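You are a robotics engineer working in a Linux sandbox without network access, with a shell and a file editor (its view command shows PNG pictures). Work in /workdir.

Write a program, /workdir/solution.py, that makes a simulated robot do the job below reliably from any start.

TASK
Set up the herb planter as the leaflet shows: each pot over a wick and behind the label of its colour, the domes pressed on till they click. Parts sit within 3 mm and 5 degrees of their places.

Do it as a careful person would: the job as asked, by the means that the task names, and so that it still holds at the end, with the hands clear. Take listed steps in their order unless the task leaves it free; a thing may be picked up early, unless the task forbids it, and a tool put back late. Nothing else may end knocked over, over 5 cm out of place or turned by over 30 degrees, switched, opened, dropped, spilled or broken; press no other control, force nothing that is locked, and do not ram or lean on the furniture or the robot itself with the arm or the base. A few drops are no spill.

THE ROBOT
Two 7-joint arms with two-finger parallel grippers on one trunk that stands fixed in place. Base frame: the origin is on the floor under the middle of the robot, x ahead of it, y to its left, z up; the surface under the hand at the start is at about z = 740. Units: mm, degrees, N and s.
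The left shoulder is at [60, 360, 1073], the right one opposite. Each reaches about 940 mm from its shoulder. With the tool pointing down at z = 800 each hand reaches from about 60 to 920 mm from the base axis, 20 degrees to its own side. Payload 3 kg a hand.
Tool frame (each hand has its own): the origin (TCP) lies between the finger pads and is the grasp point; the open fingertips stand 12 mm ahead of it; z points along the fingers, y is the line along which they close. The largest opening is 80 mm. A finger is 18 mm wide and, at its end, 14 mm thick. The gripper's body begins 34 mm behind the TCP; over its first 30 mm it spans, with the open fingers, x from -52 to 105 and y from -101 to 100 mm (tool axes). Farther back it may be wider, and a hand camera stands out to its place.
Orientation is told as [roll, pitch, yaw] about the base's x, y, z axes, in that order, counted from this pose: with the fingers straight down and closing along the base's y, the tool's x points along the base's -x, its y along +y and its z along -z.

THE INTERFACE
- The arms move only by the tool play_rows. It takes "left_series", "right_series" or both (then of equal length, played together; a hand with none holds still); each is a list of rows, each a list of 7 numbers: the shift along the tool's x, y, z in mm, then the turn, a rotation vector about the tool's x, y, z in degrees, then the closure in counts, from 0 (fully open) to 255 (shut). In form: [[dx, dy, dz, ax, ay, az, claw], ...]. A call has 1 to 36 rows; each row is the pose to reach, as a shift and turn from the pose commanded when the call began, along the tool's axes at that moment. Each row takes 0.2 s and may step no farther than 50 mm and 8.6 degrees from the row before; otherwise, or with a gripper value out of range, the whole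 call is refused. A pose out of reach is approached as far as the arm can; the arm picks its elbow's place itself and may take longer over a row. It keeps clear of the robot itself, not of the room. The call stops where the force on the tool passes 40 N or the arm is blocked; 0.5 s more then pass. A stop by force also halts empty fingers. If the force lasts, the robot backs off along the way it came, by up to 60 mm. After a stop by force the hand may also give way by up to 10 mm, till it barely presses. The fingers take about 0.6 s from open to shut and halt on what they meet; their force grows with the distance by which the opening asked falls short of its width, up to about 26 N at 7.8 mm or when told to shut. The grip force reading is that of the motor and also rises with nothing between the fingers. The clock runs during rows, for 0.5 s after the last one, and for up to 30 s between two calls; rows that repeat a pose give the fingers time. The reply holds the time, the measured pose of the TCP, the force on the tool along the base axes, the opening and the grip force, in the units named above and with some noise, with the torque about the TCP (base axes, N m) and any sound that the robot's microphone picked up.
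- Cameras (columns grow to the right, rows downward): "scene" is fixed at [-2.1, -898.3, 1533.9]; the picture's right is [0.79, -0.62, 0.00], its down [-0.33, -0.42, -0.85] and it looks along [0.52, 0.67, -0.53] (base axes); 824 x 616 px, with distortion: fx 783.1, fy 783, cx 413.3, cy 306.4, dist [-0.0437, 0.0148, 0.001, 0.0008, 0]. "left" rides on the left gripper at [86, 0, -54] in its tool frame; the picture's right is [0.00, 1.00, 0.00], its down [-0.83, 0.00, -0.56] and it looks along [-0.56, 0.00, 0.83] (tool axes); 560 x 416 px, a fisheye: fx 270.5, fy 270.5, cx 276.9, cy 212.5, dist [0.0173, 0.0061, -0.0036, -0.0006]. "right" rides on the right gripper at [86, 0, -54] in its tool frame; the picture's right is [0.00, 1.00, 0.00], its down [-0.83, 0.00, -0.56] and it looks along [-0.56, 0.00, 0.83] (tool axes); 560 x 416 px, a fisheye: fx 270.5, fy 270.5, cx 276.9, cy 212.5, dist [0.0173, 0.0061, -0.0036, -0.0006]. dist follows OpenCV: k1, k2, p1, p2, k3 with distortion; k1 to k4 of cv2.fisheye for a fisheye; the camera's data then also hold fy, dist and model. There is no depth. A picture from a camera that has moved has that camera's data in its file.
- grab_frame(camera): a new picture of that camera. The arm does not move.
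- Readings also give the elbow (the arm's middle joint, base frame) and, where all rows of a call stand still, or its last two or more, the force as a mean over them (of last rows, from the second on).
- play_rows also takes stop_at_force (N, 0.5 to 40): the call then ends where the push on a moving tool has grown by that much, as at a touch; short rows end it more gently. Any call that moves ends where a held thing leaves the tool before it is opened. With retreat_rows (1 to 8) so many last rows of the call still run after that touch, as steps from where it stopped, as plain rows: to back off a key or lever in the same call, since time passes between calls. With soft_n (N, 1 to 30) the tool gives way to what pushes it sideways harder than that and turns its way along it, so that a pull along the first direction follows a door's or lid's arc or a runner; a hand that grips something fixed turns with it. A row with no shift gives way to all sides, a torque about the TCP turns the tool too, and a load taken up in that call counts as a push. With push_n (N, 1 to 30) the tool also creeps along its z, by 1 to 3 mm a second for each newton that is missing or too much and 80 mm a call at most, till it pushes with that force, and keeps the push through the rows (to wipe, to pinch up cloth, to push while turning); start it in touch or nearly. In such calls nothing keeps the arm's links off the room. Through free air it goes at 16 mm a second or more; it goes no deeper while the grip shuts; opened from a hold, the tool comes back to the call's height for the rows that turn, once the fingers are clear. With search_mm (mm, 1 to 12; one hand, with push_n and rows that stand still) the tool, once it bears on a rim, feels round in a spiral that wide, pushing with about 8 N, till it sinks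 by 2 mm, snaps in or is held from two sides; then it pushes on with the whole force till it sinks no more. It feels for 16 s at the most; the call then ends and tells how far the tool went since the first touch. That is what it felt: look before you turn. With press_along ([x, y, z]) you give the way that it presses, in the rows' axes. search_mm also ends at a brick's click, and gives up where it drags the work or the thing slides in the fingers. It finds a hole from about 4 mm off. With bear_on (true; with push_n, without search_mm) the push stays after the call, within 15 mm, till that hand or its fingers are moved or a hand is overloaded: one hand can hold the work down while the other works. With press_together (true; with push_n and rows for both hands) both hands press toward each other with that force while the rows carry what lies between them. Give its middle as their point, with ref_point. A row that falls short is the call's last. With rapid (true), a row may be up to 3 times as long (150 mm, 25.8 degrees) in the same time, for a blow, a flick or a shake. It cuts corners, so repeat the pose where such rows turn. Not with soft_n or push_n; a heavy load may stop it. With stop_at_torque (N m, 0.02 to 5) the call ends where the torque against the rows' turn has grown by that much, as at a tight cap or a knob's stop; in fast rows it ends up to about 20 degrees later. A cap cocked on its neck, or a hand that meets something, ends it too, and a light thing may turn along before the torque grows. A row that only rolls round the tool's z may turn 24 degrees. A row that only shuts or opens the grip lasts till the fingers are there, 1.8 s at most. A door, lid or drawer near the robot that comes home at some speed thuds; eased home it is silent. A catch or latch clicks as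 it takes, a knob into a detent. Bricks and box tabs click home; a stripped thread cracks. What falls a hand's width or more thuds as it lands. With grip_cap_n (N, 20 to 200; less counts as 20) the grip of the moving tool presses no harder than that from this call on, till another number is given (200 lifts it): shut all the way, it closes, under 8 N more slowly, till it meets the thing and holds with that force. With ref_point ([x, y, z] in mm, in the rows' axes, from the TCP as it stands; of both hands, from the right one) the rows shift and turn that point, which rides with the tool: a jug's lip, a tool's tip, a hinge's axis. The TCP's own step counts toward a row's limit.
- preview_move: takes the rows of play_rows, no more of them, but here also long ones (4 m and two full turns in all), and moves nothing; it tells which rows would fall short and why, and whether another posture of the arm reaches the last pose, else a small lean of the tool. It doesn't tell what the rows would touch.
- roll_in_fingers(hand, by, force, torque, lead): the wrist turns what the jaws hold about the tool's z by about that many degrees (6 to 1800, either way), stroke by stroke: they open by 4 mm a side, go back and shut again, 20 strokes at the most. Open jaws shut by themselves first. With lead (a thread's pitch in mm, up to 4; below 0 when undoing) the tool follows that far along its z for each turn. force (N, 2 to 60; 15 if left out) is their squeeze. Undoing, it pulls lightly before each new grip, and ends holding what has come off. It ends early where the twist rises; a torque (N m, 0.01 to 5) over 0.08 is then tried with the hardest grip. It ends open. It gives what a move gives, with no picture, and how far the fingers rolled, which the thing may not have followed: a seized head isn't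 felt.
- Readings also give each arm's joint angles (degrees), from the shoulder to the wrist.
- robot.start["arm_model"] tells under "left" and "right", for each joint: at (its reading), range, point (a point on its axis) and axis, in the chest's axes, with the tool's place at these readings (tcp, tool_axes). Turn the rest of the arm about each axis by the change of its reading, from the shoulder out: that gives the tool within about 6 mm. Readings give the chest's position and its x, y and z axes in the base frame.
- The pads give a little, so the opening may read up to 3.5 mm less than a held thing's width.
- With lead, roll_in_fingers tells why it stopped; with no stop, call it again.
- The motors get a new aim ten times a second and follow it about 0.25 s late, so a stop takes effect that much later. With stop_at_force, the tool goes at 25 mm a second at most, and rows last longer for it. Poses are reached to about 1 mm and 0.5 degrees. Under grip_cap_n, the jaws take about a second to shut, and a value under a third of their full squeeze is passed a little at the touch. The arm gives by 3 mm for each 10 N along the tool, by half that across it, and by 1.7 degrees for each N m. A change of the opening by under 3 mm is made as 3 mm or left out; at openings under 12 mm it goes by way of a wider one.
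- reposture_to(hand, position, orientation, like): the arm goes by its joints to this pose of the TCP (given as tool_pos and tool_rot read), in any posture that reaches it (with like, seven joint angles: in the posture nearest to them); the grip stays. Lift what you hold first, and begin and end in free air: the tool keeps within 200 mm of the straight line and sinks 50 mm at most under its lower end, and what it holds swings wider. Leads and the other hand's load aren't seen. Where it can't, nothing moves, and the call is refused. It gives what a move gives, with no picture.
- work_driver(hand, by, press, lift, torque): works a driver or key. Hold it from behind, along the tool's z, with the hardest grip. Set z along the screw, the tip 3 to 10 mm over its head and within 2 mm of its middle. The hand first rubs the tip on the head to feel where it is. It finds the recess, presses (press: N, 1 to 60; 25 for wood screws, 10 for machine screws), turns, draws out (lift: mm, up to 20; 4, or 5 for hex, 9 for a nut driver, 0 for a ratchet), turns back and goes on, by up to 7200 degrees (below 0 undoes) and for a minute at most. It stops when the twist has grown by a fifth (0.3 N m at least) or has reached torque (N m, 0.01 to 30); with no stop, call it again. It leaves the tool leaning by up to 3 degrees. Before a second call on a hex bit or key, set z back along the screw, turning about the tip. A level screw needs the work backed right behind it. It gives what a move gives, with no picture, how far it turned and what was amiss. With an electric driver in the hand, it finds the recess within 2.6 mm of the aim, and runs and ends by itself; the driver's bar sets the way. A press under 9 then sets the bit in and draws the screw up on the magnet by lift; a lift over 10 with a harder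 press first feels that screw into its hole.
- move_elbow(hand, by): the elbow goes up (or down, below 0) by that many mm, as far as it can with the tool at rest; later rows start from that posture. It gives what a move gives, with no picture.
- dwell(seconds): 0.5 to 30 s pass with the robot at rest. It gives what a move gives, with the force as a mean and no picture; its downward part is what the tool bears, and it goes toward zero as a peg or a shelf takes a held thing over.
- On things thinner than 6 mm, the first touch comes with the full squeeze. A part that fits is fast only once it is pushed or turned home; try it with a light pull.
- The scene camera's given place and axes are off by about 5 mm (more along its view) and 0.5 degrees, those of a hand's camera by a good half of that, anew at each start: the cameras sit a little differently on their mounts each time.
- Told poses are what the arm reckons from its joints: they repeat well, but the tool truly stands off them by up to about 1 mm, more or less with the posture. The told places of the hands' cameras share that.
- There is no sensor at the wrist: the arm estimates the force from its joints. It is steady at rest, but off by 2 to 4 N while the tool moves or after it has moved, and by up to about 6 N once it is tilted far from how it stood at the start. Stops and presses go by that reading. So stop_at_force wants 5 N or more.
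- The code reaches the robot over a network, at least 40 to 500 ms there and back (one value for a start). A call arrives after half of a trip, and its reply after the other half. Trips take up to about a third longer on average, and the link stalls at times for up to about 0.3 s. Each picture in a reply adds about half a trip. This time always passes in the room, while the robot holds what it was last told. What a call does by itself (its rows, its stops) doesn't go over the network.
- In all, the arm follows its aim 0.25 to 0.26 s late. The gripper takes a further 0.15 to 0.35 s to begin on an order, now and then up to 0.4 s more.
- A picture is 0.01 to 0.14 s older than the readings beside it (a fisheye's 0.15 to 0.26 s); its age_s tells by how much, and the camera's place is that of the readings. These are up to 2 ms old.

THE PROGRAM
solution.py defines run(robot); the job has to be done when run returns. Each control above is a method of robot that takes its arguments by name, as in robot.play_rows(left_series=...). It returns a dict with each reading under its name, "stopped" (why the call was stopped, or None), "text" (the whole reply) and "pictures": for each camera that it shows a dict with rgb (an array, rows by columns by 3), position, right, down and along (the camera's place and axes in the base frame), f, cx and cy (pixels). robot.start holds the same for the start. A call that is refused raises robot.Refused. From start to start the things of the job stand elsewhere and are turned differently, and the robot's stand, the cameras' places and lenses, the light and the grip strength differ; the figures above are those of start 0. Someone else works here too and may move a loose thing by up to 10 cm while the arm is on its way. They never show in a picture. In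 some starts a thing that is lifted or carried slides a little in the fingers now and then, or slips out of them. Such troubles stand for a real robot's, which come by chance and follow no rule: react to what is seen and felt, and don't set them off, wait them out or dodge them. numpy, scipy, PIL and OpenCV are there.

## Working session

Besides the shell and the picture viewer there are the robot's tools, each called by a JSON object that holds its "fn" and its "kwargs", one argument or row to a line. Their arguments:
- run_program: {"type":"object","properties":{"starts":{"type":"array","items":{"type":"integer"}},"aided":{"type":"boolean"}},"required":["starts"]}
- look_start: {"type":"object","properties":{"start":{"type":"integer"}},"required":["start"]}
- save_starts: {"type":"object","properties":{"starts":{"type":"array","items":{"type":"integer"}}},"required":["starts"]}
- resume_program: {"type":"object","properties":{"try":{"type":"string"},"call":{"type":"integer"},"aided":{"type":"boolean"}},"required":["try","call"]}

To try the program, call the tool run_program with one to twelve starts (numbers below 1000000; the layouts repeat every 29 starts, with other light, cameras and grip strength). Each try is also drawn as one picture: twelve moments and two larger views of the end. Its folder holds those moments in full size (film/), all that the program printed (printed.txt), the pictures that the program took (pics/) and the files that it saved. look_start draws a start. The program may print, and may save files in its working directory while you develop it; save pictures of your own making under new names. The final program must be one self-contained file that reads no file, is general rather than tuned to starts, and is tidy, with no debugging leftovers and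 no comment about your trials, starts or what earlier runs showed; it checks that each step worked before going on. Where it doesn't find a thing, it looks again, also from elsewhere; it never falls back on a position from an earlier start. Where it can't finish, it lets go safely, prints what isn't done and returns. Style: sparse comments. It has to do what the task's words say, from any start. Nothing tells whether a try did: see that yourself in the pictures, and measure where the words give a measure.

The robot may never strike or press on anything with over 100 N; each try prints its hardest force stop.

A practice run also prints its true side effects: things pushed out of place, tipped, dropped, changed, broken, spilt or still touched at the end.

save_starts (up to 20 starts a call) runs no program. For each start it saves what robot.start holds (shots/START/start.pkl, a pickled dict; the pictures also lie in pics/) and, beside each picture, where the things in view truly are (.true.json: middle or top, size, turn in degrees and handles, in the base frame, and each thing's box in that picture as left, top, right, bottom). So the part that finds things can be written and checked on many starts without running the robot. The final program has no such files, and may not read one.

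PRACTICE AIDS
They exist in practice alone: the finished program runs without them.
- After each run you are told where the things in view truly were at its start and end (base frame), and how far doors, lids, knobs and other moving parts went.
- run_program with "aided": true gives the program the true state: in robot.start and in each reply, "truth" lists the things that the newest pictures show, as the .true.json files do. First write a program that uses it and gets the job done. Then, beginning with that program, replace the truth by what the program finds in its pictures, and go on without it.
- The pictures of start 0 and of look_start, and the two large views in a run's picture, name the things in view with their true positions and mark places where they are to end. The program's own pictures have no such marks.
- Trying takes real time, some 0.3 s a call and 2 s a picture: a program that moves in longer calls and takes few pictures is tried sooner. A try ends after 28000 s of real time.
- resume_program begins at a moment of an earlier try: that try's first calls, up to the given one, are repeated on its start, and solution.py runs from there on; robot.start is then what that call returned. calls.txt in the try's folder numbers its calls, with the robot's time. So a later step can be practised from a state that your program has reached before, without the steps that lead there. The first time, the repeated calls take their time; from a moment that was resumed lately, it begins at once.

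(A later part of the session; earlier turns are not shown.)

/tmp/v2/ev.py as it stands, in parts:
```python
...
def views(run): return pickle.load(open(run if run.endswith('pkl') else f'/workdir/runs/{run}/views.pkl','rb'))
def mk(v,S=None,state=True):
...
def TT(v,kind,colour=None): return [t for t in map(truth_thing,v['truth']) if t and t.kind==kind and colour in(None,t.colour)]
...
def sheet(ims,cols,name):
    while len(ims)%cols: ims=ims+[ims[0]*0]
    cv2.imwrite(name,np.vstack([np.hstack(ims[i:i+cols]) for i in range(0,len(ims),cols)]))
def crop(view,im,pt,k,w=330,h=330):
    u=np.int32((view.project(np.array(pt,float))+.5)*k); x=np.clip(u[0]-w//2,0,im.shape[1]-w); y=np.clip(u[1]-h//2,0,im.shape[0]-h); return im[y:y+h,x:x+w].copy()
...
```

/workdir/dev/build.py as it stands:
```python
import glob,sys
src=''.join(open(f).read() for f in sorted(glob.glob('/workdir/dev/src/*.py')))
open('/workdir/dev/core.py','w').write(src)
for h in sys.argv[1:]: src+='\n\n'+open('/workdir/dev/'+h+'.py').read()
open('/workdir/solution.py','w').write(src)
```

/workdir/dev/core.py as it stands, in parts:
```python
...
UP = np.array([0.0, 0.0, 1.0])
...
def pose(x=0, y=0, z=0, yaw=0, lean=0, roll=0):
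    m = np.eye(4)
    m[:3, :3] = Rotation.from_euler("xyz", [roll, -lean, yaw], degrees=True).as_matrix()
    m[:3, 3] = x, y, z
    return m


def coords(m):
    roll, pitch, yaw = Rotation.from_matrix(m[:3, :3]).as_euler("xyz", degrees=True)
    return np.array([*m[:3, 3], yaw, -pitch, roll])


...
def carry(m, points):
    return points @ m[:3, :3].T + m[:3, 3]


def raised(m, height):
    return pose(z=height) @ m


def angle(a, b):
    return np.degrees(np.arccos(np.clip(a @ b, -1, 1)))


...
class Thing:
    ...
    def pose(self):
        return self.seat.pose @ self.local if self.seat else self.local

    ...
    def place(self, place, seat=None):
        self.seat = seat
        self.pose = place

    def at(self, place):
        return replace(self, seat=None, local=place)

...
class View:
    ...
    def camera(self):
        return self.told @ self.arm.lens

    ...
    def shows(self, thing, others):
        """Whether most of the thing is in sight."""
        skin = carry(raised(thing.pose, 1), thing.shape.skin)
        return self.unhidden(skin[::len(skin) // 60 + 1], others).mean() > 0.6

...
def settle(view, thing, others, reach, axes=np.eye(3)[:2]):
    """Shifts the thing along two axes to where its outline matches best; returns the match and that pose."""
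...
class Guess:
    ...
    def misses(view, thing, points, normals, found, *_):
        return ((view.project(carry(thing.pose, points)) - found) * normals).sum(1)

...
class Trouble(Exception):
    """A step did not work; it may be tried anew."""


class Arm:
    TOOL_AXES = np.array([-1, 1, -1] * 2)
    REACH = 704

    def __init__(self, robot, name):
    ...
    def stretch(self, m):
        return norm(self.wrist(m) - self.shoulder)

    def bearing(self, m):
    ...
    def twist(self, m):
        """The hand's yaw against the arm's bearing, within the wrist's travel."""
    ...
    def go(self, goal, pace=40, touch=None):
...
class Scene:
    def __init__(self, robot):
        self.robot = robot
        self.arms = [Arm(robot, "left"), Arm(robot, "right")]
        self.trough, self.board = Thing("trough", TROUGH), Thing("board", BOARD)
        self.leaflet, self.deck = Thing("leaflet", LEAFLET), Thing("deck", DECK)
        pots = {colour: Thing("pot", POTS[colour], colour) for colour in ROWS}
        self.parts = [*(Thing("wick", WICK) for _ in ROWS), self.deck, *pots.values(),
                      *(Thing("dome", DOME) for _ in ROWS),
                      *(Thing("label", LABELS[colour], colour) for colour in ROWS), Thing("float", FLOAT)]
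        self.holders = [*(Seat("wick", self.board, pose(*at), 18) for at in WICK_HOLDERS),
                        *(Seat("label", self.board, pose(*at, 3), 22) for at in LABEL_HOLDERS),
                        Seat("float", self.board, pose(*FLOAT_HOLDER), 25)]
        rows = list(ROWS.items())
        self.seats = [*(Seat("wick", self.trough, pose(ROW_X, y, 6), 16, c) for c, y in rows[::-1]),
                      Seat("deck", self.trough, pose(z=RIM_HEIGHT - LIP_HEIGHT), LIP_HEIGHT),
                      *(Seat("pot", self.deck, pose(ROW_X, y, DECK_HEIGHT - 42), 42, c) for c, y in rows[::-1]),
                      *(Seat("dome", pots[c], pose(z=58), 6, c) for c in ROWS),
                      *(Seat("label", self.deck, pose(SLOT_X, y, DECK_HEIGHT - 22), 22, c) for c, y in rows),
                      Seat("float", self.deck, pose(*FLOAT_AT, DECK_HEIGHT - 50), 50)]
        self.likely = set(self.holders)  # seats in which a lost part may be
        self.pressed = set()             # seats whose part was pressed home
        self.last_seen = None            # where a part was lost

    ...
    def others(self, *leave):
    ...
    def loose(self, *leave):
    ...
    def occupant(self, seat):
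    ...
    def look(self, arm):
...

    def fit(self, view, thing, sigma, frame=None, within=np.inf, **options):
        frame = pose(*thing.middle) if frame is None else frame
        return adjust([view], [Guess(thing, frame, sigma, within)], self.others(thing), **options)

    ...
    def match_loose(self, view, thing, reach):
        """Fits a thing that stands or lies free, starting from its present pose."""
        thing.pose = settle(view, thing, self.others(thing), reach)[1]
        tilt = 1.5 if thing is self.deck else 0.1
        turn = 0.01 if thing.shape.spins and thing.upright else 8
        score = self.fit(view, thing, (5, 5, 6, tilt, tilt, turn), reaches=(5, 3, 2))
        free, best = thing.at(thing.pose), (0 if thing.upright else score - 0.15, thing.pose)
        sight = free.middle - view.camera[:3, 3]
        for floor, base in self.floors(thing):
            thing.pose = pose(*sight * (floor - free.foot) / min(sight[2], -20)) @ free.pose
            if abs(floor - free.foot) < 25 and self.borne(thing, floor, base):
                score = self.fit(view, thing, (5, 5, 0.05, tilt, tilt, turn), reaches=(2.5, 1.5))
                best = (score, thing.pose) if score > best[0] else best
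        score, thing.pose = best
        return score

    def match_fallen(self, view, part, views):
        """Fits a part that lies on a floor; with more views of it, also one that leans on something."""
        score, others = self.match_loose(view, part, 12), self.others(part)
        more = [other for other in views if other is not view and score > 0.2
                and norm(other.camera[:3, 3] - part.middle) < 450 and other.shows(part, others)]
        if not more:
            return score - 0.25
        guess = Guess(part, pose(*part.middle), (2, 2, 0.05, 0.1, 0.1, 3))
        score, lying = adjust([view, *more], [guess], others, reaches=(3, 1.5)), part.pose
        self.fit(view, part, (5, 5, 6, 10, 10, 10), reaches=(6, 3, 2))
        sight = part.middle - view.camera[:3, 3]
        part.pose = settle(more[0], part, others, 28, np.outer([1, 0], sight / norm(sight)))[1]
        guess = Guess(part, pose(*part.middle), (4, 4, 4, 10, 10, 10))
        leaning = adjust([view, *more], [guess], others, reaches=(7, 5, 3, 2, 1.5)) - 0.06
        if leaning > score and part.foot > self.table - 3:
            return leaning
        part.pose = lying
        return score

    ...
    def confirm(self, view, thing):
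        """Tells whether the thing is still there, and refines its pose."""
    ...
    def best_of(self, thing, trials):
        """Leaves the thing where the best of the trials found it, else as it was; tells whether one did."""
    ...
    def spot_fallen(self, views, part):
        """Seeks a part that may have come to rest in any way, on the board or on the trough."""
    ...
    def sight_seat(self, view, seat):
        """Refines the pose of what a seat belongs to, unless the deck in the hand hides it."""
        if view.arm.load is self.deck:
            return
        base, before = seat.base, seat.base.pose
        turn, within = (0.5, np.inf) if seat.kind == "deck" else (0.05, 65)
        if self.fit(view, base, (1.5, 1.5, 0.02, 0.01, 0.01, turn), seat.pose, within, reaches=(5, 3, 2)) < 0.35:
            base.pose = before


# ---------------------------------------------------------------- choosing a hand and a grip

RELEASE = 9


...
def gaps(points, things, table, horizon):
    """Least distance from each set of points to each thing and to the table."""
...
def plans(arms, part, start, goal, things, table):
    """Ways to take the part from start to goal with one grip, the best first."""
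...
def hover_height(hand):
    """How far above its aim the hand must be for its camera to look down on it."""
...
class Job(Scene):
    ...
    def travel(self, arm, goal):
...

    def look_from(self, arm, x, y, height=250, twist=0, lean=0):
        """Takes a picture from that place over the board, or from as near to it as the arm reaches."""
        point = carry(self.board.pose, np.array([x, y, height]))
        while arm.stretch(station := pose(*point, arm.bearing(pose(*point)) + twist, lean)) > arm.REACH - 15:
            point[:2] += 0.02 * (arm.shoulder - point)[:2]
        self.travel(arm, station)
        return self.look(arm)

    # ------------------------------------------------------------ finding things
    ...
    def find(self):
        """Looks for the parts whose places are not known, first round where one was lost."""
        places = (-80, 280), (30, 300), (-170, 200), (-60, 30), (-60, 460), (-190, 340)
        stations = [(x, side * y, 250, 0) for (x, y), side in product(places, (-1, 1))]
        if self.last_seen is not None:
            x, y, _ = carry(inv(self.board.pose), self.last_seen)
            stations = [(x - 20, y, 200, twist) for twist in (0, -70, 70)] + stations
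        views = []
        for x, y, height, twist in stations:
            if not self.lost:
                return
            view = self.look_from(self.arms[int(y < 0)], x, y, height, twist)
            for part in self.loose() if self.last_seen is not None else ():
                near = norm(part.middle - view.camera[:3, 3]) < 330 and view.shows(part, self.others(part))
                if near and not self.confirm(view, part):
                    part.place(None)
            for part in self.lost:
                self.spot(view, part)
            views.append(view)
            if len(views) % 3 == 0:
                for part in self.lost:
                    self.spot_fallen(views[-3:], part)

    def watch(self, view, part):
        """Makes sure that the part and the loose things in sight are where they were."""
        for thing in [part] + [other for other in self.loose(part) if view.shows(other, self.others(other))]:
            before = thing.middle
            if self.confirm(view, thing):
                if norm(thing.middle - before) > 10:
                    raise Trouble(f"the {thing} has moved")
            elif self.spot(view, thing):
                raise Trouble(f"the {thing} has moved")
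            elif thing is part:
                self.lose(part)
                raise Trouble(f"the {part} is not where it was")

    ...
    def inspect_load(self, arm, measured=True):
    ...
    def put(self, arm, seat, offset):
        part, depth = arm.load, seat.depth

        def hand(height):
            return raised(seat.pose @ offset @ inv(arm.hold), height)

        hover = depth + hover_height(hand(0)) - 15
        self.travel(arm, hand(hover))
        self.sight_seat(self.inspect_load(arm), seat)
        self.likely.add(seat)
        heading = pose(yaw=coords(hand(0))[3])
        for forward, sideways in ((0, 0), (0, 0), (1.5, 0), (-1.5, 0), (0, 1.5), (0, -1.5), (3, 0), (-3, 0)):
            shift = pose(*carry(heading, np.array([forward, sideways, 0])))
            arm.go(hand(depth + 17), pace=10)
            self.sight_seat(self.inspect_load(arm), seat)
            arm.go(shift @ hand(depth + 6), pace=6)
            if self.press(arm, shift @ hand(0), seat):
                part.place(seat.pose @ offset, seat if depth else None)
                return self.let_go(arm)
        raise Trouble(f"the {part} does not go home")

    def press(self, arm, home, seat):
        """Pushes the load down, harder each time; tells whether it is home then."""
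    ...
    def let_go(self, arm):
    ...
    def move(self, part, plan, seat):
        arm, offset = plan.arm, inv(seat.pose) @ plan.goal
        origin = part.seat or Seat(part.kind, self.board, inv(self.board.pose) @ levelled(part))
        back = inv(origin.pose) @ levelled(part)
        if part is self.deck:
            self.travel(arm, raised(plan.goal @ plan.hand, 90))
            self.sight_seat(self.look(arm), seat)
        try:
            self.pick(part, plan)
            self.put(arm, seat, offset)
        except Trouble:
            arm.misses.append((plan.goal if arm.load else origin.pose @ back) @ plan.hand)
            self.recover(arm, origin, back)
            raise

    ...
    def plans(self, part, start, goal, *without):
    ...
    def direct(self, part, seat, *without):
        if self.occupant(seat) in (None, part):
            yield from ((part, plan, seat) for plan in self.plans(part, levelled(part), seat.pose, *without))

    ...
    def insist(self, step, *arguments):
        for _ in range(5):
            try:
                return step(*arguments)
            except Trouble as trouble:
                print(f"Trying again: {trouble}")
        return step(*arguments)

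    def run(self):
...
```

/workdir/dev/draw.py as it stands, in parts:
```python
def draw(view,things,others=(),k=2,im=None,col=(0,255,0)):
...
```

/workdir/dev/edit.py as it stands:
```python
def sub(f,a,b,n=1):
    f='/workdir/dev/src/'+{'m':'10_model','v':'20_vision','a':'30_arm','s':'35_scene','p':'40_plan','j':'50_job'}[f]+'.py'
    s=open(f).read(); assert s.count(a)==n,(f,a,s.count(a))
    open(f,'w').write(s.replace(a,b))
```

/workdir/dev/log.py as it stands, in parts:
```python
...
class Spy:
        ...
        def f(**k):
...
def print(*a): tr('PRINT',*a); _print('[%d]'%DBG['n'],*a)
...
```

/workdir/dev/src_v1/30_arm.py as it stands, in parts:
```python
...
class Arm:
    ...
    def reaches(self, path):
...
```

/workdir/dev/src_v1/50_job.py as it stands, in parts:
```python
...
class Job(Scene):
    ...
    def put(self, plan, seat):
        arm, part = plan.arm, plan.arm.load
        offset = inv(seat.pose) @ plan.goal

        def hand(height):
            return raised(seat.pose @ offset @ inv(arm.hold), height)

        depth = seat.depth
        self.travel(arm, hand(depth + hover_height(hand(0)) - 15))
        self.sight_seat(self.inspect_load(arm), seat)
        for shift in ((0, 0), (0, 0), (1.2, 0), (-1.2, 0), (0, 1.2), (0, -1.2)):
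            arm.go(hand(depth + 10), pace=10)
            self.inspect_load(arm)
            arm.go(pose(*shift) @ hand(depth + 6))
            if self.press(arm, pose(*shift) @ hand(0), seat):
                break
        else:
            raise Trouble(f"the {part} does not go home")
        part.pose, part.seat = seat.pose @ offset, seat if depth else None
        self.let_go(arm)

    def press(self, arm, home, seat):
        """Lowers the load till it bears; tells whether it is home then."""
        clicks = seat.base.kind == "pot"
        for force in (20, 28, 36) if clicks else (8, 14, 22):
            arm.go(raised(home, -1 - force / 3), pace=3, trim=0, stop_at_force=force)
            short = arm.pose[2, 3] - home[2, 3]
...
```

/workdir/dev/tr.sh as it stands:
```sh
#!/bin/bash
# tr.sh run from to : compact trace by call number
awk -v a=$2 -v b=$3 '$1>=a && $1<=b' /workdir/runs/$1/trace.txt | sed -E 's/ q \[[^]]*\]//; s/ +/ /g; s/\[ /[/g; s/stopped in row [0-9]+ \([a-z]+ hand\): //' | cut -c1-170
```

```bash
cd /workdir/dev; python3 build.py >/dev/null; cat > e21.py <<'E'
from ev import *
V=views('015_start47'); S=None; vs=[]
for i in (94,95,96):
    S,v=mk(V[i],S); vs.append(v)
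part=[p for p in S.parts if str(p)=='orange label'][0]
t=TT(V[96],'label','orange')[0]; print([x for x in V[96]['truth'] if 'label' in x['name']])
fit=[f for f in V[96]['fits'] if f[0]=='spot_fallen'][0][7]
ims=[]
for v in vs:
    im=cv2.resize(v.picture['rgb'][...,::-1],None,fx=4,fy=4,interpolation=cv2.INTER_CUBIC)
    ims.append(crop(v,im,t.middle,4,400,400))
for v in vs:
    part.place(fit); ims.append(crop(v,draw(v,[part],S.others(part),4),t.middle,4,400,400))
sheet(ims,3,'o.png')
E
python3 e21.py
```

```text
[{'name': 'basil label', 'centre': [613.0, -85.0, 821.0], 'size': [36.0, 4.0, 46.0], 'yaw': -134.0, 'tilt': 90, 'foot_top_z': [819.0, 823.0]}, {'name': 'thyme label', 'centre': [675.0, -339.0, 777.0], 'size': [36.0, 4.0, 46.0], 'yaw': -90.0, 'tilt': 0, 'foot_top_z': [754.0, 800.0]}, {'name': 'parsley label', 'centre': [675.0, -195.0, 777.0], 'size': [36.0, 4.0, 46.0], 'yaw': -90.0, 'tilt': 0, 'foot_top_z': [754.0, 800.0]}]
```

View /workdir/dev/o.png

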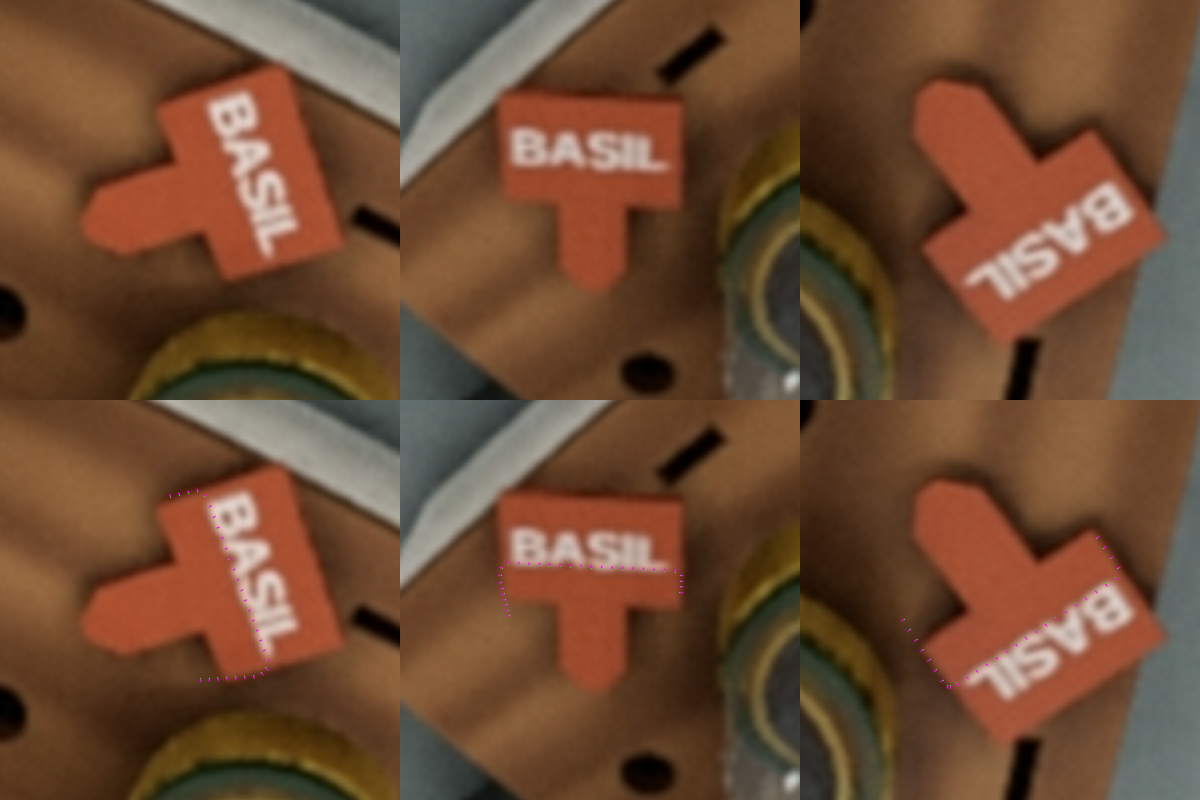

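```bash
cd /workdir/dev; cp -r src src_v3; cat > p1.py <<'E'
from edit import sub
sub('s',"""        if leaning > score and part.foot > self.table - 3:""","""        if leaning > score and part.foot > self.table - 3 and view.shows(part, others):""")
sub('s',"""        free, best = thing.at(thing.pose), (0 if thing.upright else score - 0.15, thing.pose)
""","""        may_lean = thing is self.deck or not thing.upright
        free, best = thing.at(thing.pose), ((score - 0.15) * may_lean, thing.pose)
""")
sub('s',"""    def fit(self, view, thing, sigma""","""    def in_sight(self, view, things):
        \"\"\"Those of the things that the view shows from near enough to measure them.\"\"\"
        return [thing for thing in things
                if norm(thing.middle - view.camera[:3, 3]) < 330 and view.shows(thing, self.others(thing))]

    def fit(self, view, thing, sigma""")
sub('j',"""            for part in self.loose() if self.last_seen is not None else ():
                near = norm(part.middle - view.camera[:3, 3]) < 330 and view.shows(part, self.others(part))
                if near and not self.confirm(view, part):
""","""            for part in self.in_sight(view, self.loose()) if self.last_seen is not None else ():
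                if not self.confirm(view, part):
""")
sub('j',"""        for thing in [part] + [other for other in self.loose(part) if view.shows(other, self.others(other))]:""","""        for thing in [part] + self.in_sight(view, self.loose(part)):""")
sub('j','''raise Trouble(f"the {thing} has moved")''','''raise Surprise(f"the {thing} has moved")''',2)
sub('j','''raise Trouble(f"the {part} is not where it was")''','''raise Surprise(f"the {part} is not where it was")''')
sub('a','''    """A step did not work; it may be tried anew."""

''','''    """A step did not work; it may be tried anew."""


class Surprise(Trouble):
    """A thing is not where it was seen before."""

''')
sub('j',"""        except Trouble:
            arm.misses.append((plan.goal if arm.load else origin.pose @ back) @ plan.hand)
""","""        except Trouble as trouble:
            if not isinstance(trouble, Surprise):
                arm.misses.append((plan.goal if arm.load else origin.pose @ back) @ plan.hand)
""")
E
python3 p1.py; python3 build.py; cat >> e21.py <<'E'
part.place(None); S.last_seen=np.array([630,-42,950.]); t0=time.time()
print(S.spot_fallen(vs,part),part.middle-t.middle,angle(part.pose[:3,2],t.pose[:3,2]),time.time()-t0)
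E
python3 e21.py | tail -1
cat > e22.py <<'E'
from ev import *
import collections,warnings; warnings.simplefilter('ignore')
R=collections.defaultdict(list)
for run in sorted(glob.glob('/workdir/runs/0[01][0-9]_*/views.pkl')):
    if not any(k in run for k in('009_','012_','013_','015_')): continue
    V=views(run)
    for i,v in enumerate(V):
        if v['tag']=='inspect_load<put' and V[i-1]['tag']==v['tag'] and V[i-2]['tag']!=v['tag'] and v['seat'] is not None and v['truth']:
            h=[f for f in v['fits'] if f[0]=='check_hold'][0]
            if h[1]=='deck' or h[8] is None: continue
            for sz in (0.02,0.5,0.8,1.2):
                S,a=mk(V[i-1]); seat=(S.holders+S.seats)[v['seat']]; base=seat.base
                if base is S.board: break
                for w in (V[i-1],v):
                    keep=base.pose; S,vw=mk(w,S); base.pose=keep
                    vw.arm.load.pose=[f for f in w['fits'] if f[0]=='check_hold'][0][7]
                    sc=S.fit(vw,base,(1.5,1.5,sz,.01,.01,.05),seat.pose,65,reaches=(5,3,2))
                    base.pose=raised(base.pose,(keep-base.pose)[2,3]) if sc>=.35 else keep
                t=near(v,base)
                if t is None: break
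                e=h[8]-(seat.pose-t.pose@seat.offset)[:3,3] if base.kind=='pot' or abs(coords(inv(t.pose)@base.pose)[3])<90 else None
                if e is None: e=h[8]-(base.middle-t.middle)
                if base.kind=='pot': e=h[8]-(base.middle-t.middle)
                yaw=np.arctan2(-v['pose'][0,1],v['pose'][1,1]); c,n=np.cos(yaw),np.sin(yaw)
                R[h[1],sz].append([c*e[0]+n*e[1],-n*e[0]+c*e[1],coords(v['pose'])[4],sc])
for k,a in sorted(R.items()): a=np.array(a); print(k,len(a),'mean %.2f %.2f sd %.2f %.2f max %.1f %.1f'%(*a.mean(0)[:2],*a.std(0)[:2],*abs(a).max(0)[:2]),'leans',a[:,2].min().round(),a[:,2].max().round(),'score %.2f min %.2f'%(np.median(a[:,3]),a[:,3].min()))
E
python3 e22.py
```

```text
True [-1.  -1.5  0.2] 179.29887872059987 125.9546914100647
('dome', 0.02) 15 mean 1.06 -0.07 sd 0.62 0.46 max 2.0 0.9 leans -1.0 17.0 score 0.64 min 0.56
('dome', 0.5) 15 mean 1.17 -0.07 sd 0.64 0.46 max 2.2 0.9 leans -1.0 17.0 score 0.66 min 0.57
('dome', 0.8) 15 mean 1.22 -0.07 sd 0.66 0.46 max 2.3 0.9 leans -1.0 17.0 score 0.67 min 0.58
('dome', 1.2) 15 mean 1.25 -0.08 sd 0.67 0.46 max 2.4 0.9 leans -1.0 17.0 score 0.67 min 0.57
('float', 0.02) 5 mean 0.04 0.66 sd 0.99 0.40 max 1.7 1.3 leans -54.0 65.0 score 0.76 min 0.00
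('float', 0.5) 5 mean -0.01 0.10 sd 0.48 0.75 max 1.0 1.2 leans -54.0 65.0 score 0.75 min 0.00
('float', 0.8) 5 mean -0.05 0.13 sd 0.50 0.72 max 1.0 1.1 leans -54.0 65.0 score 0.78 min 0.00
('float', 1.2) 5 mean -0.05 0.13 sd 0.53 0.71 max 1.0 1.1 leans -54.0 65.0 score 0.78 min 0.00
('label', 0.02) 16 mean 0.79 -0.25 sd 0.62 0.48 max 1.7 1.2 leans -6.0 36.0 score 0.92 min 0.41
('label', 0.5) 16 mean 0.72 -0.27 sd 0.64 0.52 max 1.6 1.2 leans -6.0 36.0 score 0.93 min 0.40
('label', 0.8) 16 mean 0.68 -0.28 sd 0.66 0.52 max 1.6 1.2 leans -6.0 36.0 score 0.93 min 0.40
('label', 1.2) 16 mean 0.62 -0.28 sd 0.70 0.52 max 1.6 1.2 leans -6.0 36.0 score 0.93 min 0.40
('pot', 0.02) 15 mean -0.02 -0.02 sd 0.60 0.27 max 1.3 0.6 leans -0.0 29.0 score 0.94 min 0.67
('pot', 0.5) 15 mean -0.02 -0.02 sd 0.65 0.28 max 1.2 0.7 leans -0.0 29.0 score 0.94 min 0.69
('pot', 0.8) 15 mean -0.02 -0.02 sd 0.66 0.29 max 1.2 0.7 leans -0.0 29.0 score 0.94 min 0.69
('pot', 1.2) 15 mean -0.02 -0.02 sd 0.66 0.29 max 1.2 0.7 leans -0.0 29.0 score 0.94 min 0.69
('wick', 0.02) 25 mean -0.37 0.09 sd 1.12 0.50 max 3.0 1.1 leans -5.0 36.0 score 0.65 min 0.49
('wick', 0.5) 25 mean -0.32 0.11 sd 1.48 0.46 max 4.9 1.0 leans -5.0 36.0 score 0.66 min 0.52
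('wick', 0.8) 25 mean -0.11 0.11 sd 1.22 0.46 max 2.8 1.0 leans -5.0 36.0 score 0.66 min 0.51
('wick', 1.2) 25 mean -0.08 0.13 sd 1.26 0.45 max 3.1 1.0 leans -5.0 36.0 score 0.67 min 0.51
```

```bash
cd /workdir; for k in wick deck pot dome label float; do echo -n "$k: "; for r in runs/009* runs/012* runs/013* runs/014_start4[013] runs/015*; do grep "PRESS" $r/trace.txt | awk -v k=$k '{s=$0; sub(/.*PRESS /,"",s); split(s,a," "); if(a[1]==k||a[2]==k) printf "%s", (s~/True/?"+":"-")}'; echo -n " "; done; echo; done; cd dev; cat >> e22.py <<'E'
print(np.array(R['wick',0.02]).round(1).tolist())
E
python3 e22.py | tail -1
```

```text
wick: +++ +-------++ +++ +---++ +++ +++        +------+--------+ +++ ++ 
deck: --------+--------+--------+--------+--------+--------+ + + + + + + + + + + + + --------+--------+  + 
pot:  +++ +++ +++  +++     +++ +++ +++   +++++ 
dome:  ++++ +++ ++++  +++          +++ 
label:  +++ +++ +++  +++          +--------+--------+--------+ 
float:  ++ ++ -+  +          ++ 
[[0.2, -0.5, -0.1, 0.6], [-0.1, -0.2, -0.4, 0.5], [1.4, -0.9, -5.1, 0.5], [1.1, 0.8, 18.6, 0.6], [-3.0, 0.5, 15.1, 0.6], [0.1, 0.7, 9.0, 0.6], [0.3, -0.1, 0.3, 0.7], [0.3, 0.5, 0.4, 0.7], [-3.0, -0.0, 0.7, 0.5], [-1.5, -0.1, 35.0, 0.7], [-1.8, -1.1, 20.9, 0.7], [0.1, 0.5, 15.1, 0.5], [-0.6, 0.5, 9.8, 0.7], [0.0, 0.2, -0.8, 0.7], [-0.6, -0.4, -0.8, 0.5], [-0.3, 0.3, 0.2, 0.7], [-0.3, 0.1, -0.0, 0.7], [0.5, -0.5, -5.4, 0.6], [0.8, 0.4, 0.2, 0.7], [-2.4, -0.1, 35.6, 0.6], [0.1, 0.3, -0.4, 0.7], [-0.0, 0.3, 0.1, 0.7], [0.3, 0.7, -0.4, 0.5], [-0.8, 0.7, -0.4, 0.7], [0.0, -0.4, -0.2, 0.7]]
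```

```bash
cd /workdir/dev; cat > e23.py <<'E'
from ev import *
for run in sorted(glob.glob('/workdir/runs/0[01][0-9]_*/views.pkl')):
    if not any(k in run for k in('009_','012_','013_','015_')): continue
    V=views(run)
    for i,v in enumerate(V):
        if v['tag']=='inspect_load<put' and V[i-1]['tag']==v['tag'] and V[i-2]['tag']!=v['tag'] and v['seat'] is not None and v['truth']:
            h=[f for f in v['fits'] if f[0]=='check_hold'][0]
            if h[1]!='wick' or v['seat']<7: continue
            g=lambda w,n:[f for f in w['fits'] if f[0]==n][-1]
            print(run.split('/')[-2],i,v['arm'][0],v['seat'],'yaw %4.0f lean %3.0f'%tuple(coords(v['pose'])[3:5]),'hold',g(V[i-2],'check_hold')[8],g(V[i-1],'check_hold')[8],h[8],'%.2f'%h[5],'seat',g(V[i-1],'sight_seat')[8][:2],g(v,'sight_seat')[8][:2],'%.2f'%g(v,'sight_seat')[5])
E
python3 e23.py
```

```text
009_start34 13 l 7 yaw  -20 lean  -0 hold [ 4.2 -0.9 -0.8] [ 2.9 -1.6 -0.6] [ 2.7 -2.3 -0.1] 0.79 seat [ 2.5 -1.2] [ 3.  -1.6] 0.61
009_start34 18 l 8 yaw  -20 lean  -0 hold [ 1.8 -1.3 -1.7] [ 1.8 -1.1 -1.5] [ 3.2 -2.1 -1.5] 0.80 seat [ 1.9 -1.2] [ 3.2 -1.8] 0.53
009_start34 23 l 9 yaw  -20 lean  -5 hold [ 3.1 -1.3 -0.7] [ 2.7 -1.8 -0.5] [ 3.7 -2.3 -3.2] 0.76 seat [ 2. -1.] [ 2.2 -0.8] 0.51
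009_start39 14 l 7 yaw  -20 lean  19 hold [ 3.9 -1.5 -3.4] [ 4.  -1.1 -3.3] [ 4.  -1.1 -3.5] 0.67 seat [ 1.7 -1.2] [ 2.5 -1.5] 0.58
009_start39 19 l 8 yaw  -20 lean  15 hold [ 0.4 -0.2 -0.1] [ 0.6 -0.3  0.1] [ 0.  -0.4 -0.3] 0.75 seat [ 2.2 -1.5] [ 2.7 -1.8] 0.62
009_start39 31 l 9 yaw  -30 lean   9 hold [ 1.8 -1.6 -3.4] [ 2.  -0.9 -3.1] [ 2.6 -1.4 -2.7] 0.61 seat [ 3.  -1.6] [ 4.1 -2.2] 0.57
012_start122 13 l 7 yaw  -30 lean   0 hold [-0.6  0.1  0.4] [0.1 0.7 0.3] [-0.3  0.2  0.6] 0.82 seat [-0.9  0.3] [-0.6  0.4] 0.67
012_start122 18 l 8 yaw  -20 lean   0 hold [0.  1.1 0.6] [-0.3  0.9  0.5] [0.2 0.6 0.3] 0.80 seat [-0.4  0.5] [-0.2  0.2] 0.66
012_start122 23 l 9 yaw  -30 lean   1 hold [-1.8  2.  15.3] [-2.   2.2 14.9] [-2.8  2.   4.5] 0.79 seat [-0.2  0.1] [-0.1  1. ] 0.60
012_start31 13 l 7 yaw  -20 lean  35 hold [1.9 0.3 0.4] [1.2 0.1 0.4] [0.3 1.  1.2] 0.85 seat [1.8 0.6] [2.1 0.6] 0.68
012_start31 18 l 8 yaw  -20 lean  21 hold [ 1.5 -0.   1. ] [0.7 0.9 1.3] [0.2 0.5 1.3] 0.50 seat [1.2 1.2] [2.1 1. ] 0.66
012_start31 26 l 9 yaw  -20 lean  15 hold [1.5 0.6 0.5] [0.7 0.7 0.6] [0.3 0.9 1. ] 0.61 seat [0.1 0.6] [-0.5  0.6] 0.49
012_start53 13 l 7 yaw  -30 lean  10 hold [-0.7  0.4  0. ] [-0.3  0.4  0.4] [-0.3  0.9 -0.1] 0.81 seat [-1.8  0.1] [-0.6  0.1] 0.65
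012_start53 18 l 8 yaw  -20 lean  -1 hold [-0.6  0.1  0.4] [-1.   1.1  0.5] [-0.4  0.6  0.3] 0.77 seat [-0.8  0.4] [-0.3  0.4] 0.67
012_start53 23 l 9 yaw  -29 lean  -1 hold [-0.2  0.4  0.3] [-0.9  0.6  0.3] [-1.2  1.1  0.3] 0.82 seat [-0.1  0.7] [0.3 1. ] 0.55
012_start63 13 l 7 yaw  -20 lean   0 hold [0.7 0.6 0. ] [ 1.7  0.4 -0.1] [1.  0.7 0. ] 0.81 seat [0.9 0.5] [1.3 0.4] 0.69
012_start63 18 l 8 yaw  -20 lean  -0 hold [-0.1  0.1  0.8] [1.  0.7 0.1] [0.4 1.1 0.5] 0.79 seat [0.2 0.9] [0.6 0.9] 0.66
012_start63 23 l 9 yaw  -20 lean  -5 hold [0.4 1.1 0. ] [ 0.9  0.3 -0.2] [0.8 0.4 0. ] 0.87 seat [0.3 1. ] [0.5 1. ] 0.60
015_start45 18 l 7 yaw   -1 lean   0 hold [0.6 0.2 0.6] [ 0.6 -0.   0.6] [ 1.  -0.   0.5] 0.67 seat [ 1.2 -0.4] [ 1.2 -0.1] 0.69
015_start45 43 l 8 yaw   -1 lean  36 hold [-0.1  0.2 -0.2] [-1.5 -1.   1.4] [-0.9 -0.5  1. ] 0.73 seat [ 0.5 -0.2] [ 1.1 -0.2] 0.63
015_start46 13 l 7 yaw  -30 lean  -0 hold [0.4 0.2 0.4] [ 0.3  0.  -0.1] [1.1 0.4 0.5] 0.89 seat [ 0.  -0.5] [0.6 0.1] 0.76
015_start46 18 l 8 yaw  -19 lean   0 hold [0.5 0.2 0.4] [0.4 0.3 0.1] [0.8 0.2 0.3] 0.72 seat [ 1.1 -0.4] [ 0.8 -0.2] 0.69
015_start46 23 l 9 yaw  -30 lean  -0 hold [0.5 0.5 0. ] [ 1.2 -0.   0.2] [1.1 0.2 0.2] 0.78 seat [ 1.1 -0.1] [ 1.1 -0.4] 0.50
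015_start47 13 l 7 yaw  -20 lean  -0 hold [ 0.3  0.  -0.6] [0.  0.1 0.3] [-0.1  0.3  0.8] 0.80 seat [-0.4 -0.5] [ 1.  -0.5] 0.71
015_start47 23 l 8 yaw   -1 lean  -0 hold [-0.3  0.4  0. ] [ 0.3 -0.4  0.2] [-0.2  0.   0.3] 0.76 seat [-0.9  0.6] [-0.4  0.6] 0.69
```

```bash
cd /workdir/dev; cat > p2.py <<'E'
from edit import sub
sub('j',"""        hover = depth + hover_height(hand(0)) - 15
        self.travel(arm, hand(hover))
        self.sight_seat(self.inspect_load(arm), seat)
        self.likely.add(seat)
        heading = pose(yaw=coords(hand(0))[3])
        for forward, sideways in ((0, 0), (0, 0), (1.5, 0), (-1.5, 0), (0, 1.5), (0, -1.5), (3, 0), (-3, 0)):
            shift = pose(*carry(heading, np.array([forward, sideways, 0])))
            arm.go(hand(depth + 17), pace=10)
            self.sight_seat(self.inspect_load(arm), seat)
            arm.go(shift @ hand(depth + 6), pace=6)
            if self.press(arm, shift @ hand(0), seat):
                part.place(seat.pose @ offset, seat if depth else None)
                return self.let_go(arm)
        raise Trouble(f"the {part} does not go home")
""","""        self.travel(arm, hand(depth + hover_height(hand(0)) - 15))
        self.sight_seat(self.inspect_load(arm), seat)
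        self.likely.add(seat)
        if not arm.go(hand(depth + 17), pace=10, touch=12):
            raise Trouble(f"the {part} met something on its way down")
        self.sight_seat(self.inspect_load(arm), seat)
        heading = pose(yaw=coords(hand(0))[3])
        for forward, sideways in ((0, 0), (-1.5, 0), (1.5, 0), (0, 1.5), (0, -1.5), (-3, 0), (3, 0)):
            shift = pose(*carry(heading, np.array([forward, sideways, 0])))
            if not arm.go(shift @ hand(depth + 6), pace=6):
                break
            if self.press(arm, shift @ hand(0), seat):
                part.place(seat.pose @ offset, seat if depth else None)
                return self.let_go(arm)
            arm.go(hand(depth + 17), pace=10)
            self.inspect_load(arm)
        raise Trouble(f"the {part} does not go home")
""")
sub('s',"""        \"\"\"Refines the pose of what a seat belongs to, unless the deck in the hand hides it.\"\"\"
        if view.arm.load is self.deck:
            return
        base, before = seat.base, seat.base.pose
        turn, within = (0.5, np.inf) if seat.kind == "deck" else (0.05, 65)
        if self.fit(view, base, (1.5, 1.5, 0.02, 0.01, 0.01, turn), seat.pose, within, reaches=(5, 3, 2)) < 0.35:
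            base.pose = before
""","""        \"\"\"Refines the pose of what a seat belongs to, unless the deck in the hand hides it.\"\"\"
        if seat.depth and view.arm.load is not self.deck:
            base, before = seat.base, seat.base.pose
            if self.fit(view, base, (1.5, 1.5, 0.02, 0.01, 0.01, 0.05), seat.pose, 65, reaches=(5, 3, 2)) < 0.35:
                base.pose = before

    def survey(self, view, base):
        \"\"\"Finds a thing with seats anew, in case it has shifted.\"\"\"
        def trials():
            base.pose = settle(view, base, self.others(base), 15)[1]
            yield self.fit(view, base, (2, 2, 0.02, 0.01, 0.01, 1), reaches=(5, 3, 2))
        self.best_of(base, trials())
""")
sub('j',"""        if part is self.deck:
            self.travel(arm, raised(plan.goal @ plan.hand, 90))
            self.sight_seat(self.look(arm), seat)
""","""        if part is self.deck or seat in self.missed:
            hand = plan.goal @ plan.hand
            self.survey(self.look_over(arm, hand[:3, 3] + 90 * UP, arm.twist(hand)), seat.base)
""")
sub('j',"""                arm.misses.append((plan.goal if arm.load else origin.pose @ back) @ plan.hand)
""","""                arm.misses.append((plan.goal if arm.load else origin.pose @ back) @ plan.hand)
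                self.missed.add(seat)
""")
sub('s',"""        self.last_seen = None  ""","""        self.missed = set()              # seats that a part failed to reach
        self.last_seen = None  """)
sub('j',"""    def look_from(self, arm, x, y, height=250, twist=0, lean=0):
        \"\"\"Takes a picture from that place over the board, or from as near to it as the arm reaches.\"\"\"
        point = carry(self.board.pose, np.array([x, y, height]))
        while arm.stretch(station := pose(*point, arm.bearing(pose(*point)) + twist, lean)) > arm.REACH - 15:
            point[:2] += 0.02 * (arm.shoulder - point)[:2]
        self.travel(arm, station)
        return self.look(arm)
""","""    def look_over(self, arm, point, twist=0, lean=0):
        \"\"\"Takes a picture with the hand at that point, or as near to it as the arm reaches.\"\"\"
        while arm.stretch(station := pose(*point, arm.bearing(pose(*point)) + twist, lean)) > arm.REACH - 15:
            point = point + (arm.shoulder - point) * [0.02, 0.02, 0]
        self.travel(arm, station)
        return self.look(arm)

    def look_from(self, arm, x, y, height=250, twist=0, lean=0):
        return self.look_over(arm, carry(self.board.pose, np.array([x, y, height])), twist, lean)
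""")
sub('j',"""        if self.occupant(seat) in (None, part):
            yield from (""","""        covered = gaps(carry(seat.pose, part.shape.skin), self.loose(part, *without), -np.inf, 1).min() < 0
        if self.occupant(seat) in (None, part) and not covered:
            yield from (""")
E
python3 p2.py; python3 build.py; cat > e24.py <<'E'
from ev import *
import warnings; warnings.simplefilter('ignore')
for run in sorted(glob.glob('/workdir/runs/01[235]_*/views.pkl')):
    for i,v in enumerate(views(run)):
        if v['tag']=='move<move':
            S,vw=mk(v); f=v['fits'][0]; t=near(v,S.trough); L=[]
            if t is None: continue
            p0=S.trough.pose
            for d in (pose(),pose(8,-5),pose(-6,7)):
                S.trough.pose=d@p0@pose(yaw=d[0,3]/4); S.survey(vw,S.trough); L.append(np.r_[(S.trough.middle-t.middle)[:2],(coords(inv(t.pose)@S.trough.pose)[3]+90)%180-90])
            print(run.split('/')[-2],i,'old',f[8][:2],'%.2f'%f[5],*L)
E
python3 e24.py
```

```text
015_start45 53 old [9.4 1.5] 0.35 [ 0.2 -0.   0. ] [ 0.2 -0.   0. ] [ 0.2 -0.  -0. ]
015_start45 60 old [9.4 1.5] 0.25 [ 0.2  1.4 -1.4] [ 0.2  1.5 -1.4] [ 0.2  1.4 -1.4]
015_start45 75 old [10.4  0.5] 0.16 [-0.1 -0.7  0.3] [-0.1 -0.6  0.3] [ 4.4  7.5 -2.6]
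015_start45 90 old [14.4 -0.5] 0.16 [14.4 -0.5 -0.1] [22.4 -5.5  1.9] [ 8.4  6.5 -1.6]
015_start46 25 old [ 1.6 -1. ] 0.72 [ 1.6 -1.   0.3] [ 1.6 -1.   0.4] [ 1.6 -1.   0.3]
015_start46 32 old [ 0.7 -0.9] 0.54 [ 0.7 -0.9  0.2] [ 9.6 -6.   2.3] [ 0.7 -0.9  0.2]
015_start46 37 old [ 1.  -0.4] 0.58 [ 1.  -0.4  0.3] [ 1.  -0.4  0.3] [-5.3  6.1 -1.3]
015_start46 42 old [ 0.6 -0.4] 0.57 [ 0.6 -0.4  0.2] [ 9.  -5.4  2.3] [ 0.6 -0.4  0.2]
015_start47 42 old [-0.8  0.2] 0.70 [-0.8  0.2 -0.7] [-0.8  0.2 -0.7] [-0.8  0.2 -0.7]
015_start47 44 old [-0.3 -0.2] 0.73 [-0.3 -0.2  0.8] [-0.3 -0.2  0.8] [-0.4 -0.2  0.7]
```

```bash
cd /workdir/dev; cat tfall.py; cat tplan.py; cat > e25.py <<'E'
from ev import *
import warnings; warnings.simplefilter('ignore')
V=views('015_start47')
for i,v in enumerate(V):
    if 55<v['n']<136 and v['tag'] in('fill<drop_run','look_from<find','pick<pick'): print(i,v['n'],v['tag'],end='; ')
i=[i for i,v in enumerate(V) if v['n']<=132][-1]
S,vw=mk(V[i]); print()
for p in S.others(): print(p,p.seat or '',coords(inv(S.board.pose)@p.pose))
print(coords(S.board.pose))
w=[p for p in S.parts if p.kind=='wick' and not p.seat][0]
seat=[s for s in S.seats if s.kind=='wick' and not S.occupant(s)][0]
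t0=time.time()
for nm in ('direct','detours','clearances','strokes'):
    r=next(getattr(S,nm)(w,seat),None); print(nm,r and (r if nm=='strokes' else (r[1].cost,coords(r[1].hand),r[2])),round(time.time()-t0))
print('pick alone',[(p.cost,p.arm.name) for p in S.plans(w,w.pose,w.pose)])
E
python3 e25.py
```

```text
from tplan import *
import warnings; warnings.simplefilter('ignore')
def case(n,kind,colour,m):
    S=setup(n%29)
    for s in S.seats:
        if STEPS.index(s.kind)<STEPS.index(kind):
            p=S.candidates(s)[0]; p.place(s.pose,s); S.pressed.add(s)
    c=[p for p in S.parts if p.kind==kind and p.colour==colour]; p=min(c,key=lambda p:norm(p.middle-m[:3,3]))
    for s in S.seats:
        if s.kind==kind and s.colour!=(colour or 'orange') and kind!='float':
            q=[q for q in S.candidates(s) if q is not p][0]; q.place(s.pose,s); S.pressed.add(s)
    p.place(m); 
    if abs(p.foot-751)<4: p.pose=raised(m,751-p.foot)
    return S,p
if __name__=='__main__':
    k=int(sys.argv[1])
    for n,j,kind,colour,m in pickle.load(open('falls.pkl','rb'))[k::2]:
        S,p=case(n,kind,colour,m); name='%d v%d %s %s:'%(n,j,p,(p.middle-S.board.pose[:3,3]).round().tolist()+p.pose[:3,2].round(1).tolist())
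        if not next(S.moves([s for s in S.seats if s.kind==kind and not S.done(s)]),None):
            t0=time.time(); sh=next(S.strokes(p,[s for s in S.seats if s.kind==kind and not S.done(s)][0]),None)
            if sh: name+=' SHOVE %s %s sink %s %s %.0fs'%(sh.arm.name[0],coords(sh.hand)[3:5].round(),sh.sink,sh.shift[:2].round(),time.time()-t0); p.pose=pose(*sh.shift)@p.pose
        simulate(S,name,[kind],loud=30)
from ev import *
import sys
def truth_of(n):
    tr=json.load(open(glob.glob(f'/workdir/shots/{n}/pics/*scene*.true.json')[0])); tr=tr if isinstance(tr,list) else tr[[k for k in tr if isinstance(tr[k],list)][0]]
    return [t for t in map(truth_thing,tr) if t]
def setup(n):
    r=R(); r.start=pickle.load(open(f'/workdir/shots/{n}/start.pkl','rb')); S=Job(r); TS=truth_of(n)
    T=[t for t in TS if t.kind=='trough'][0].pose.copy(); T[2,3]=751; S.board.pose=T; S.trough.pose=T; S.leaflet.pose=T@(pose(162,22,-11,-9.5,-27) if n==6 else pose(135,0,-11,lean=-27))
    for p in S.parts:
        c=[t for t in TS if t.kind==p.kind and t.colour==p.colour]
        if not c: print(n,'missing',p); continue
        t=c[0]; TS.remove(t); m=t.pose
        if t.upright and p.kind not in('wick','label'): m=pose(*m[:2,3],751-11*(t.middle[2]-t.shape.hull.middle[2]<746),coords(m)[3])
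        seat=next((s for s in S.holders if s.kind==p.kind and norm(s.pose[:2,3]-m[:2,3])<4),None)
        p.place(seat.pose if seat else m,seat)
    return S
def simulate(S,n,kinds=STEPS,loud=12):
    out=[]; worst=0; t0=time.time()
    for kind in kinds:
        for _ in range(10):
            seats=[s for s in S.seats if s.kind==kind and not S.done(s)]
            if not seats: break
            part,plan,target=next(S.moves(seats),(None,None,None))
            if not part: out.append(f'NO PLAN {kind}'); break
            l0=coords(levelled(part)@plan.hand)[4]; l1=coords(plan.goal@plan.hand)[4]; up=part.upright
            part.place(target.pose if target.depth else plan.goal,target if target.depth else None); worst=max(worst,plan.cost)
            if part.pose[2,2]>.7: part.pose=pose(*part.pose[:2,3],part.pose[2,3] if target.depth else 751,coords(part.pose)[3] if not part.shape.spins else 0)
            d=f'{part} {plan.arm.name[0]} c{plan.cost:.0f} z{plan.grip.point[2]} {l0:.0f}/{l1:.0f}'
            if target in seats and target.takes(part):
                S.pressed.add(target)
                if plan.cost>loud or not up: out.append(d)
            else: out.append(d+f' via {coords(target.offset)[:5].round().tolist()}')
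    print(n,'%.0fs'%(time.time()-t0),'; '.join(out),flush=True)
if __name__=='__main__':
    for n in map(int,sys.argv[1:]) if sys.argv[1:] else range(29): simulate(setup(n),n,loud=20)
19 57 look_from<find; 20 59 pick<pick; 24 74 fill<drop_run; 25 77 pick<pick; 26 79 pick<pick; 30 95 fill<drop_run; 31 98 pick<pick; 32 100 pick<pick; 34 110 look_from<find; 35 112 pick<pick; 36 115 pick<pick; 37 117 pick<pick; 41 132 fill<drop_run; 
board  [-0. -0. -0.  0. -0. -0.]
trough  [ 0.2  2.1 -0.   0.1  0.  -0. ]
leaflet  [163.8   1.5 -11.    2.5 -28.7   0.1]
wick wick of the blue row [12.6 21.4  6.   0.1 -0.  -0. ]
wick  [ -32.4  140.7   -0.1 -106.3  -90.   158. ]
wick wick of the yellow row [ 15.1 -53.5   6.    0.1  -0.2  -0. ]
deck  [-149.9   -2.7    0.5    1.3   -0.5   -0.1]
orange pot  [-165.  340.   -0.   10.   -0.    0.]
blue pot  [ -95.  -272.8    0.1  -40.    -0.1    0. ]
yellow pot  [-171.   231.9    0.     0.7   -0.    -0. ]
dome  [ -58.3 -219.2    0.1    0.7   -0.    -0. ]
dome  [-155.9 -230.1    0.1    0.7    0.    -0. ]
dome  [-173.8 -328.1    0.1    0.7    0.     0. ]
orange label label [  33.6 -272.     3.    -0.     0.     0. ]
blue label label [  37.1 -343.5    3.     0.1    0.    -0. ]
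yellow label label [  33.6 -201.     3.    -0.4    0.     0. ]
float  [  86.4 -370.8  -10.9    0.7    0.     0.1]
[640.4   2.5 751.   -0.7   0.    0. ]
direct None 0
detours None 1
clearances None 3
strokes None 40
pick alone []
```

```bash
cd /workdir; dev/tr.sh 015_start47 57 132 | grep -E "wick|LOOK.*pick<" | cut -c1-150
```

```text
 57 110 spot wick False max 0.10
 57 110 spot_fallen wick True 0.98 moved None at [599.1 149. 755.8 -85. -90. -180. ] err [-1.3 -0.6 -0.2] 
 57 110 PRINT FOUND wick [-43. 173. 5.] tilt 90 err [-1.3 -0.6 -0.2]
 57 110 PICK wick left cost 2.9 [677.9 208.1 751. -0.7 0.1 0.1] grip [0. 0. 47. 20. -0. 0.]
 59 114 LOOK 20 pick<pick left
 59 114 confirm wick True 0.76 moved [-2.9 1.3 0. ] at [675. 209.3 751. -0.7 0.1 -0.1] err [-0.1 -0.6 -0.1] wick
 59 114 confirm wick True 0.99 moved [2.1 -0.5 -0. ] at [601.2 148.5 755.8 -84.7 -90. -179.9] err [0.7 -1.1 -0.2] 
 64 122 check_hold wick None 0.87 moved [0.7 -0.5 0.4] at [675.7 209.4 817.2 -0.8 0.1 -0. ] err [-0.3 0.4 0. ] 
 66 126 check_hold wick None 0.59 moved [-0. -0. -0.] at [657.3 24.6 808.4 -20.2 0. -0. ] err [0.3 -0.4 0.2] 
 68 128 check_hold wick None 0.76 moved [0. 0. 0.] at [655.8 24. 790.5 -20.7 0. -0. ] err [-0.2 0. 0.3] 
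 71 133 PRESS wick wick of the blue row True short 0.4
 74 137 confirm wick True 0.63 moved [-2.6 -0.6 -0. ] at [653.2 23.8 757. -0.6 -0. -0. ] err [-2.8 -0.2 0.2] wick of the blue row
 77 160 LOOK 25 pick<pick right
 77 160 confirm wick True 0.88 moved [-2.4 -0.9 0. ] at [598.8 147.6 755.8 -86.2 -90. -179.9] err [-1. -1.9 -0.2] 
 79 162 LOOK 26 pick<pick right
 79 162 confirm wick True 0.88 moved [-0.2 -0.1 0. ] at [598.6 147.5 755.8 -86.3 -90. 179.9] err [-1.2 -2. -0.2] 
 98 203 LOOK 31 pick<pick left
 98 203 confirm wick True 0.73 moved [5.5 4.5 0. ] at [604. 152. 755.8 -84.1 -90. 179.8] err [3.1 2.4 -0.2] 
100 205 LOOK 32 pick<pick left
110 219 PRINT MOVE wick l z 34 leans 25/-65 to [35. 205. 0. 0. -0.]
110 219 PICK wick left cost 28.7 [604. 152. 755.8 -84.1 -90. 179.8] grip [-11.8 0. 34. 180. -65. 0. ]
112 223 LOOK 35 pick<pick left
112 223 confirm wick True 0.89 moved [-3.6 -3.7 -0. ] at [600.4 148.3 755.8 -85.3 -90. 179.6] err [-0. -1.3 -0.2] 
115 250 LOOK 36 pick<pick left
115 250 confirm wick True 0.68 moved [3.3 0.5 -0. ] at [603.7 148.8 755.8 -85.5 -90. 179.4] err [3.3 -0.8 -0.2] 
117 252 LOOK 37 pick<pick left
117 252 confirm wick True 0.76 moved [5.8 -5.3 -4.9] at [609.6 143.6 750.9 -85.7 -90. 179.3] err [9.2 -6.1 -5.1] 
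132 271 PRINT no wick can be brought to its place
132 271 PRINT SKIP wick [([16.0, 22.0, 33.0], 0), ([-42.0, 175.0, 5.0], 90), ([16.0, -53.0, 33.0], 0)]
```

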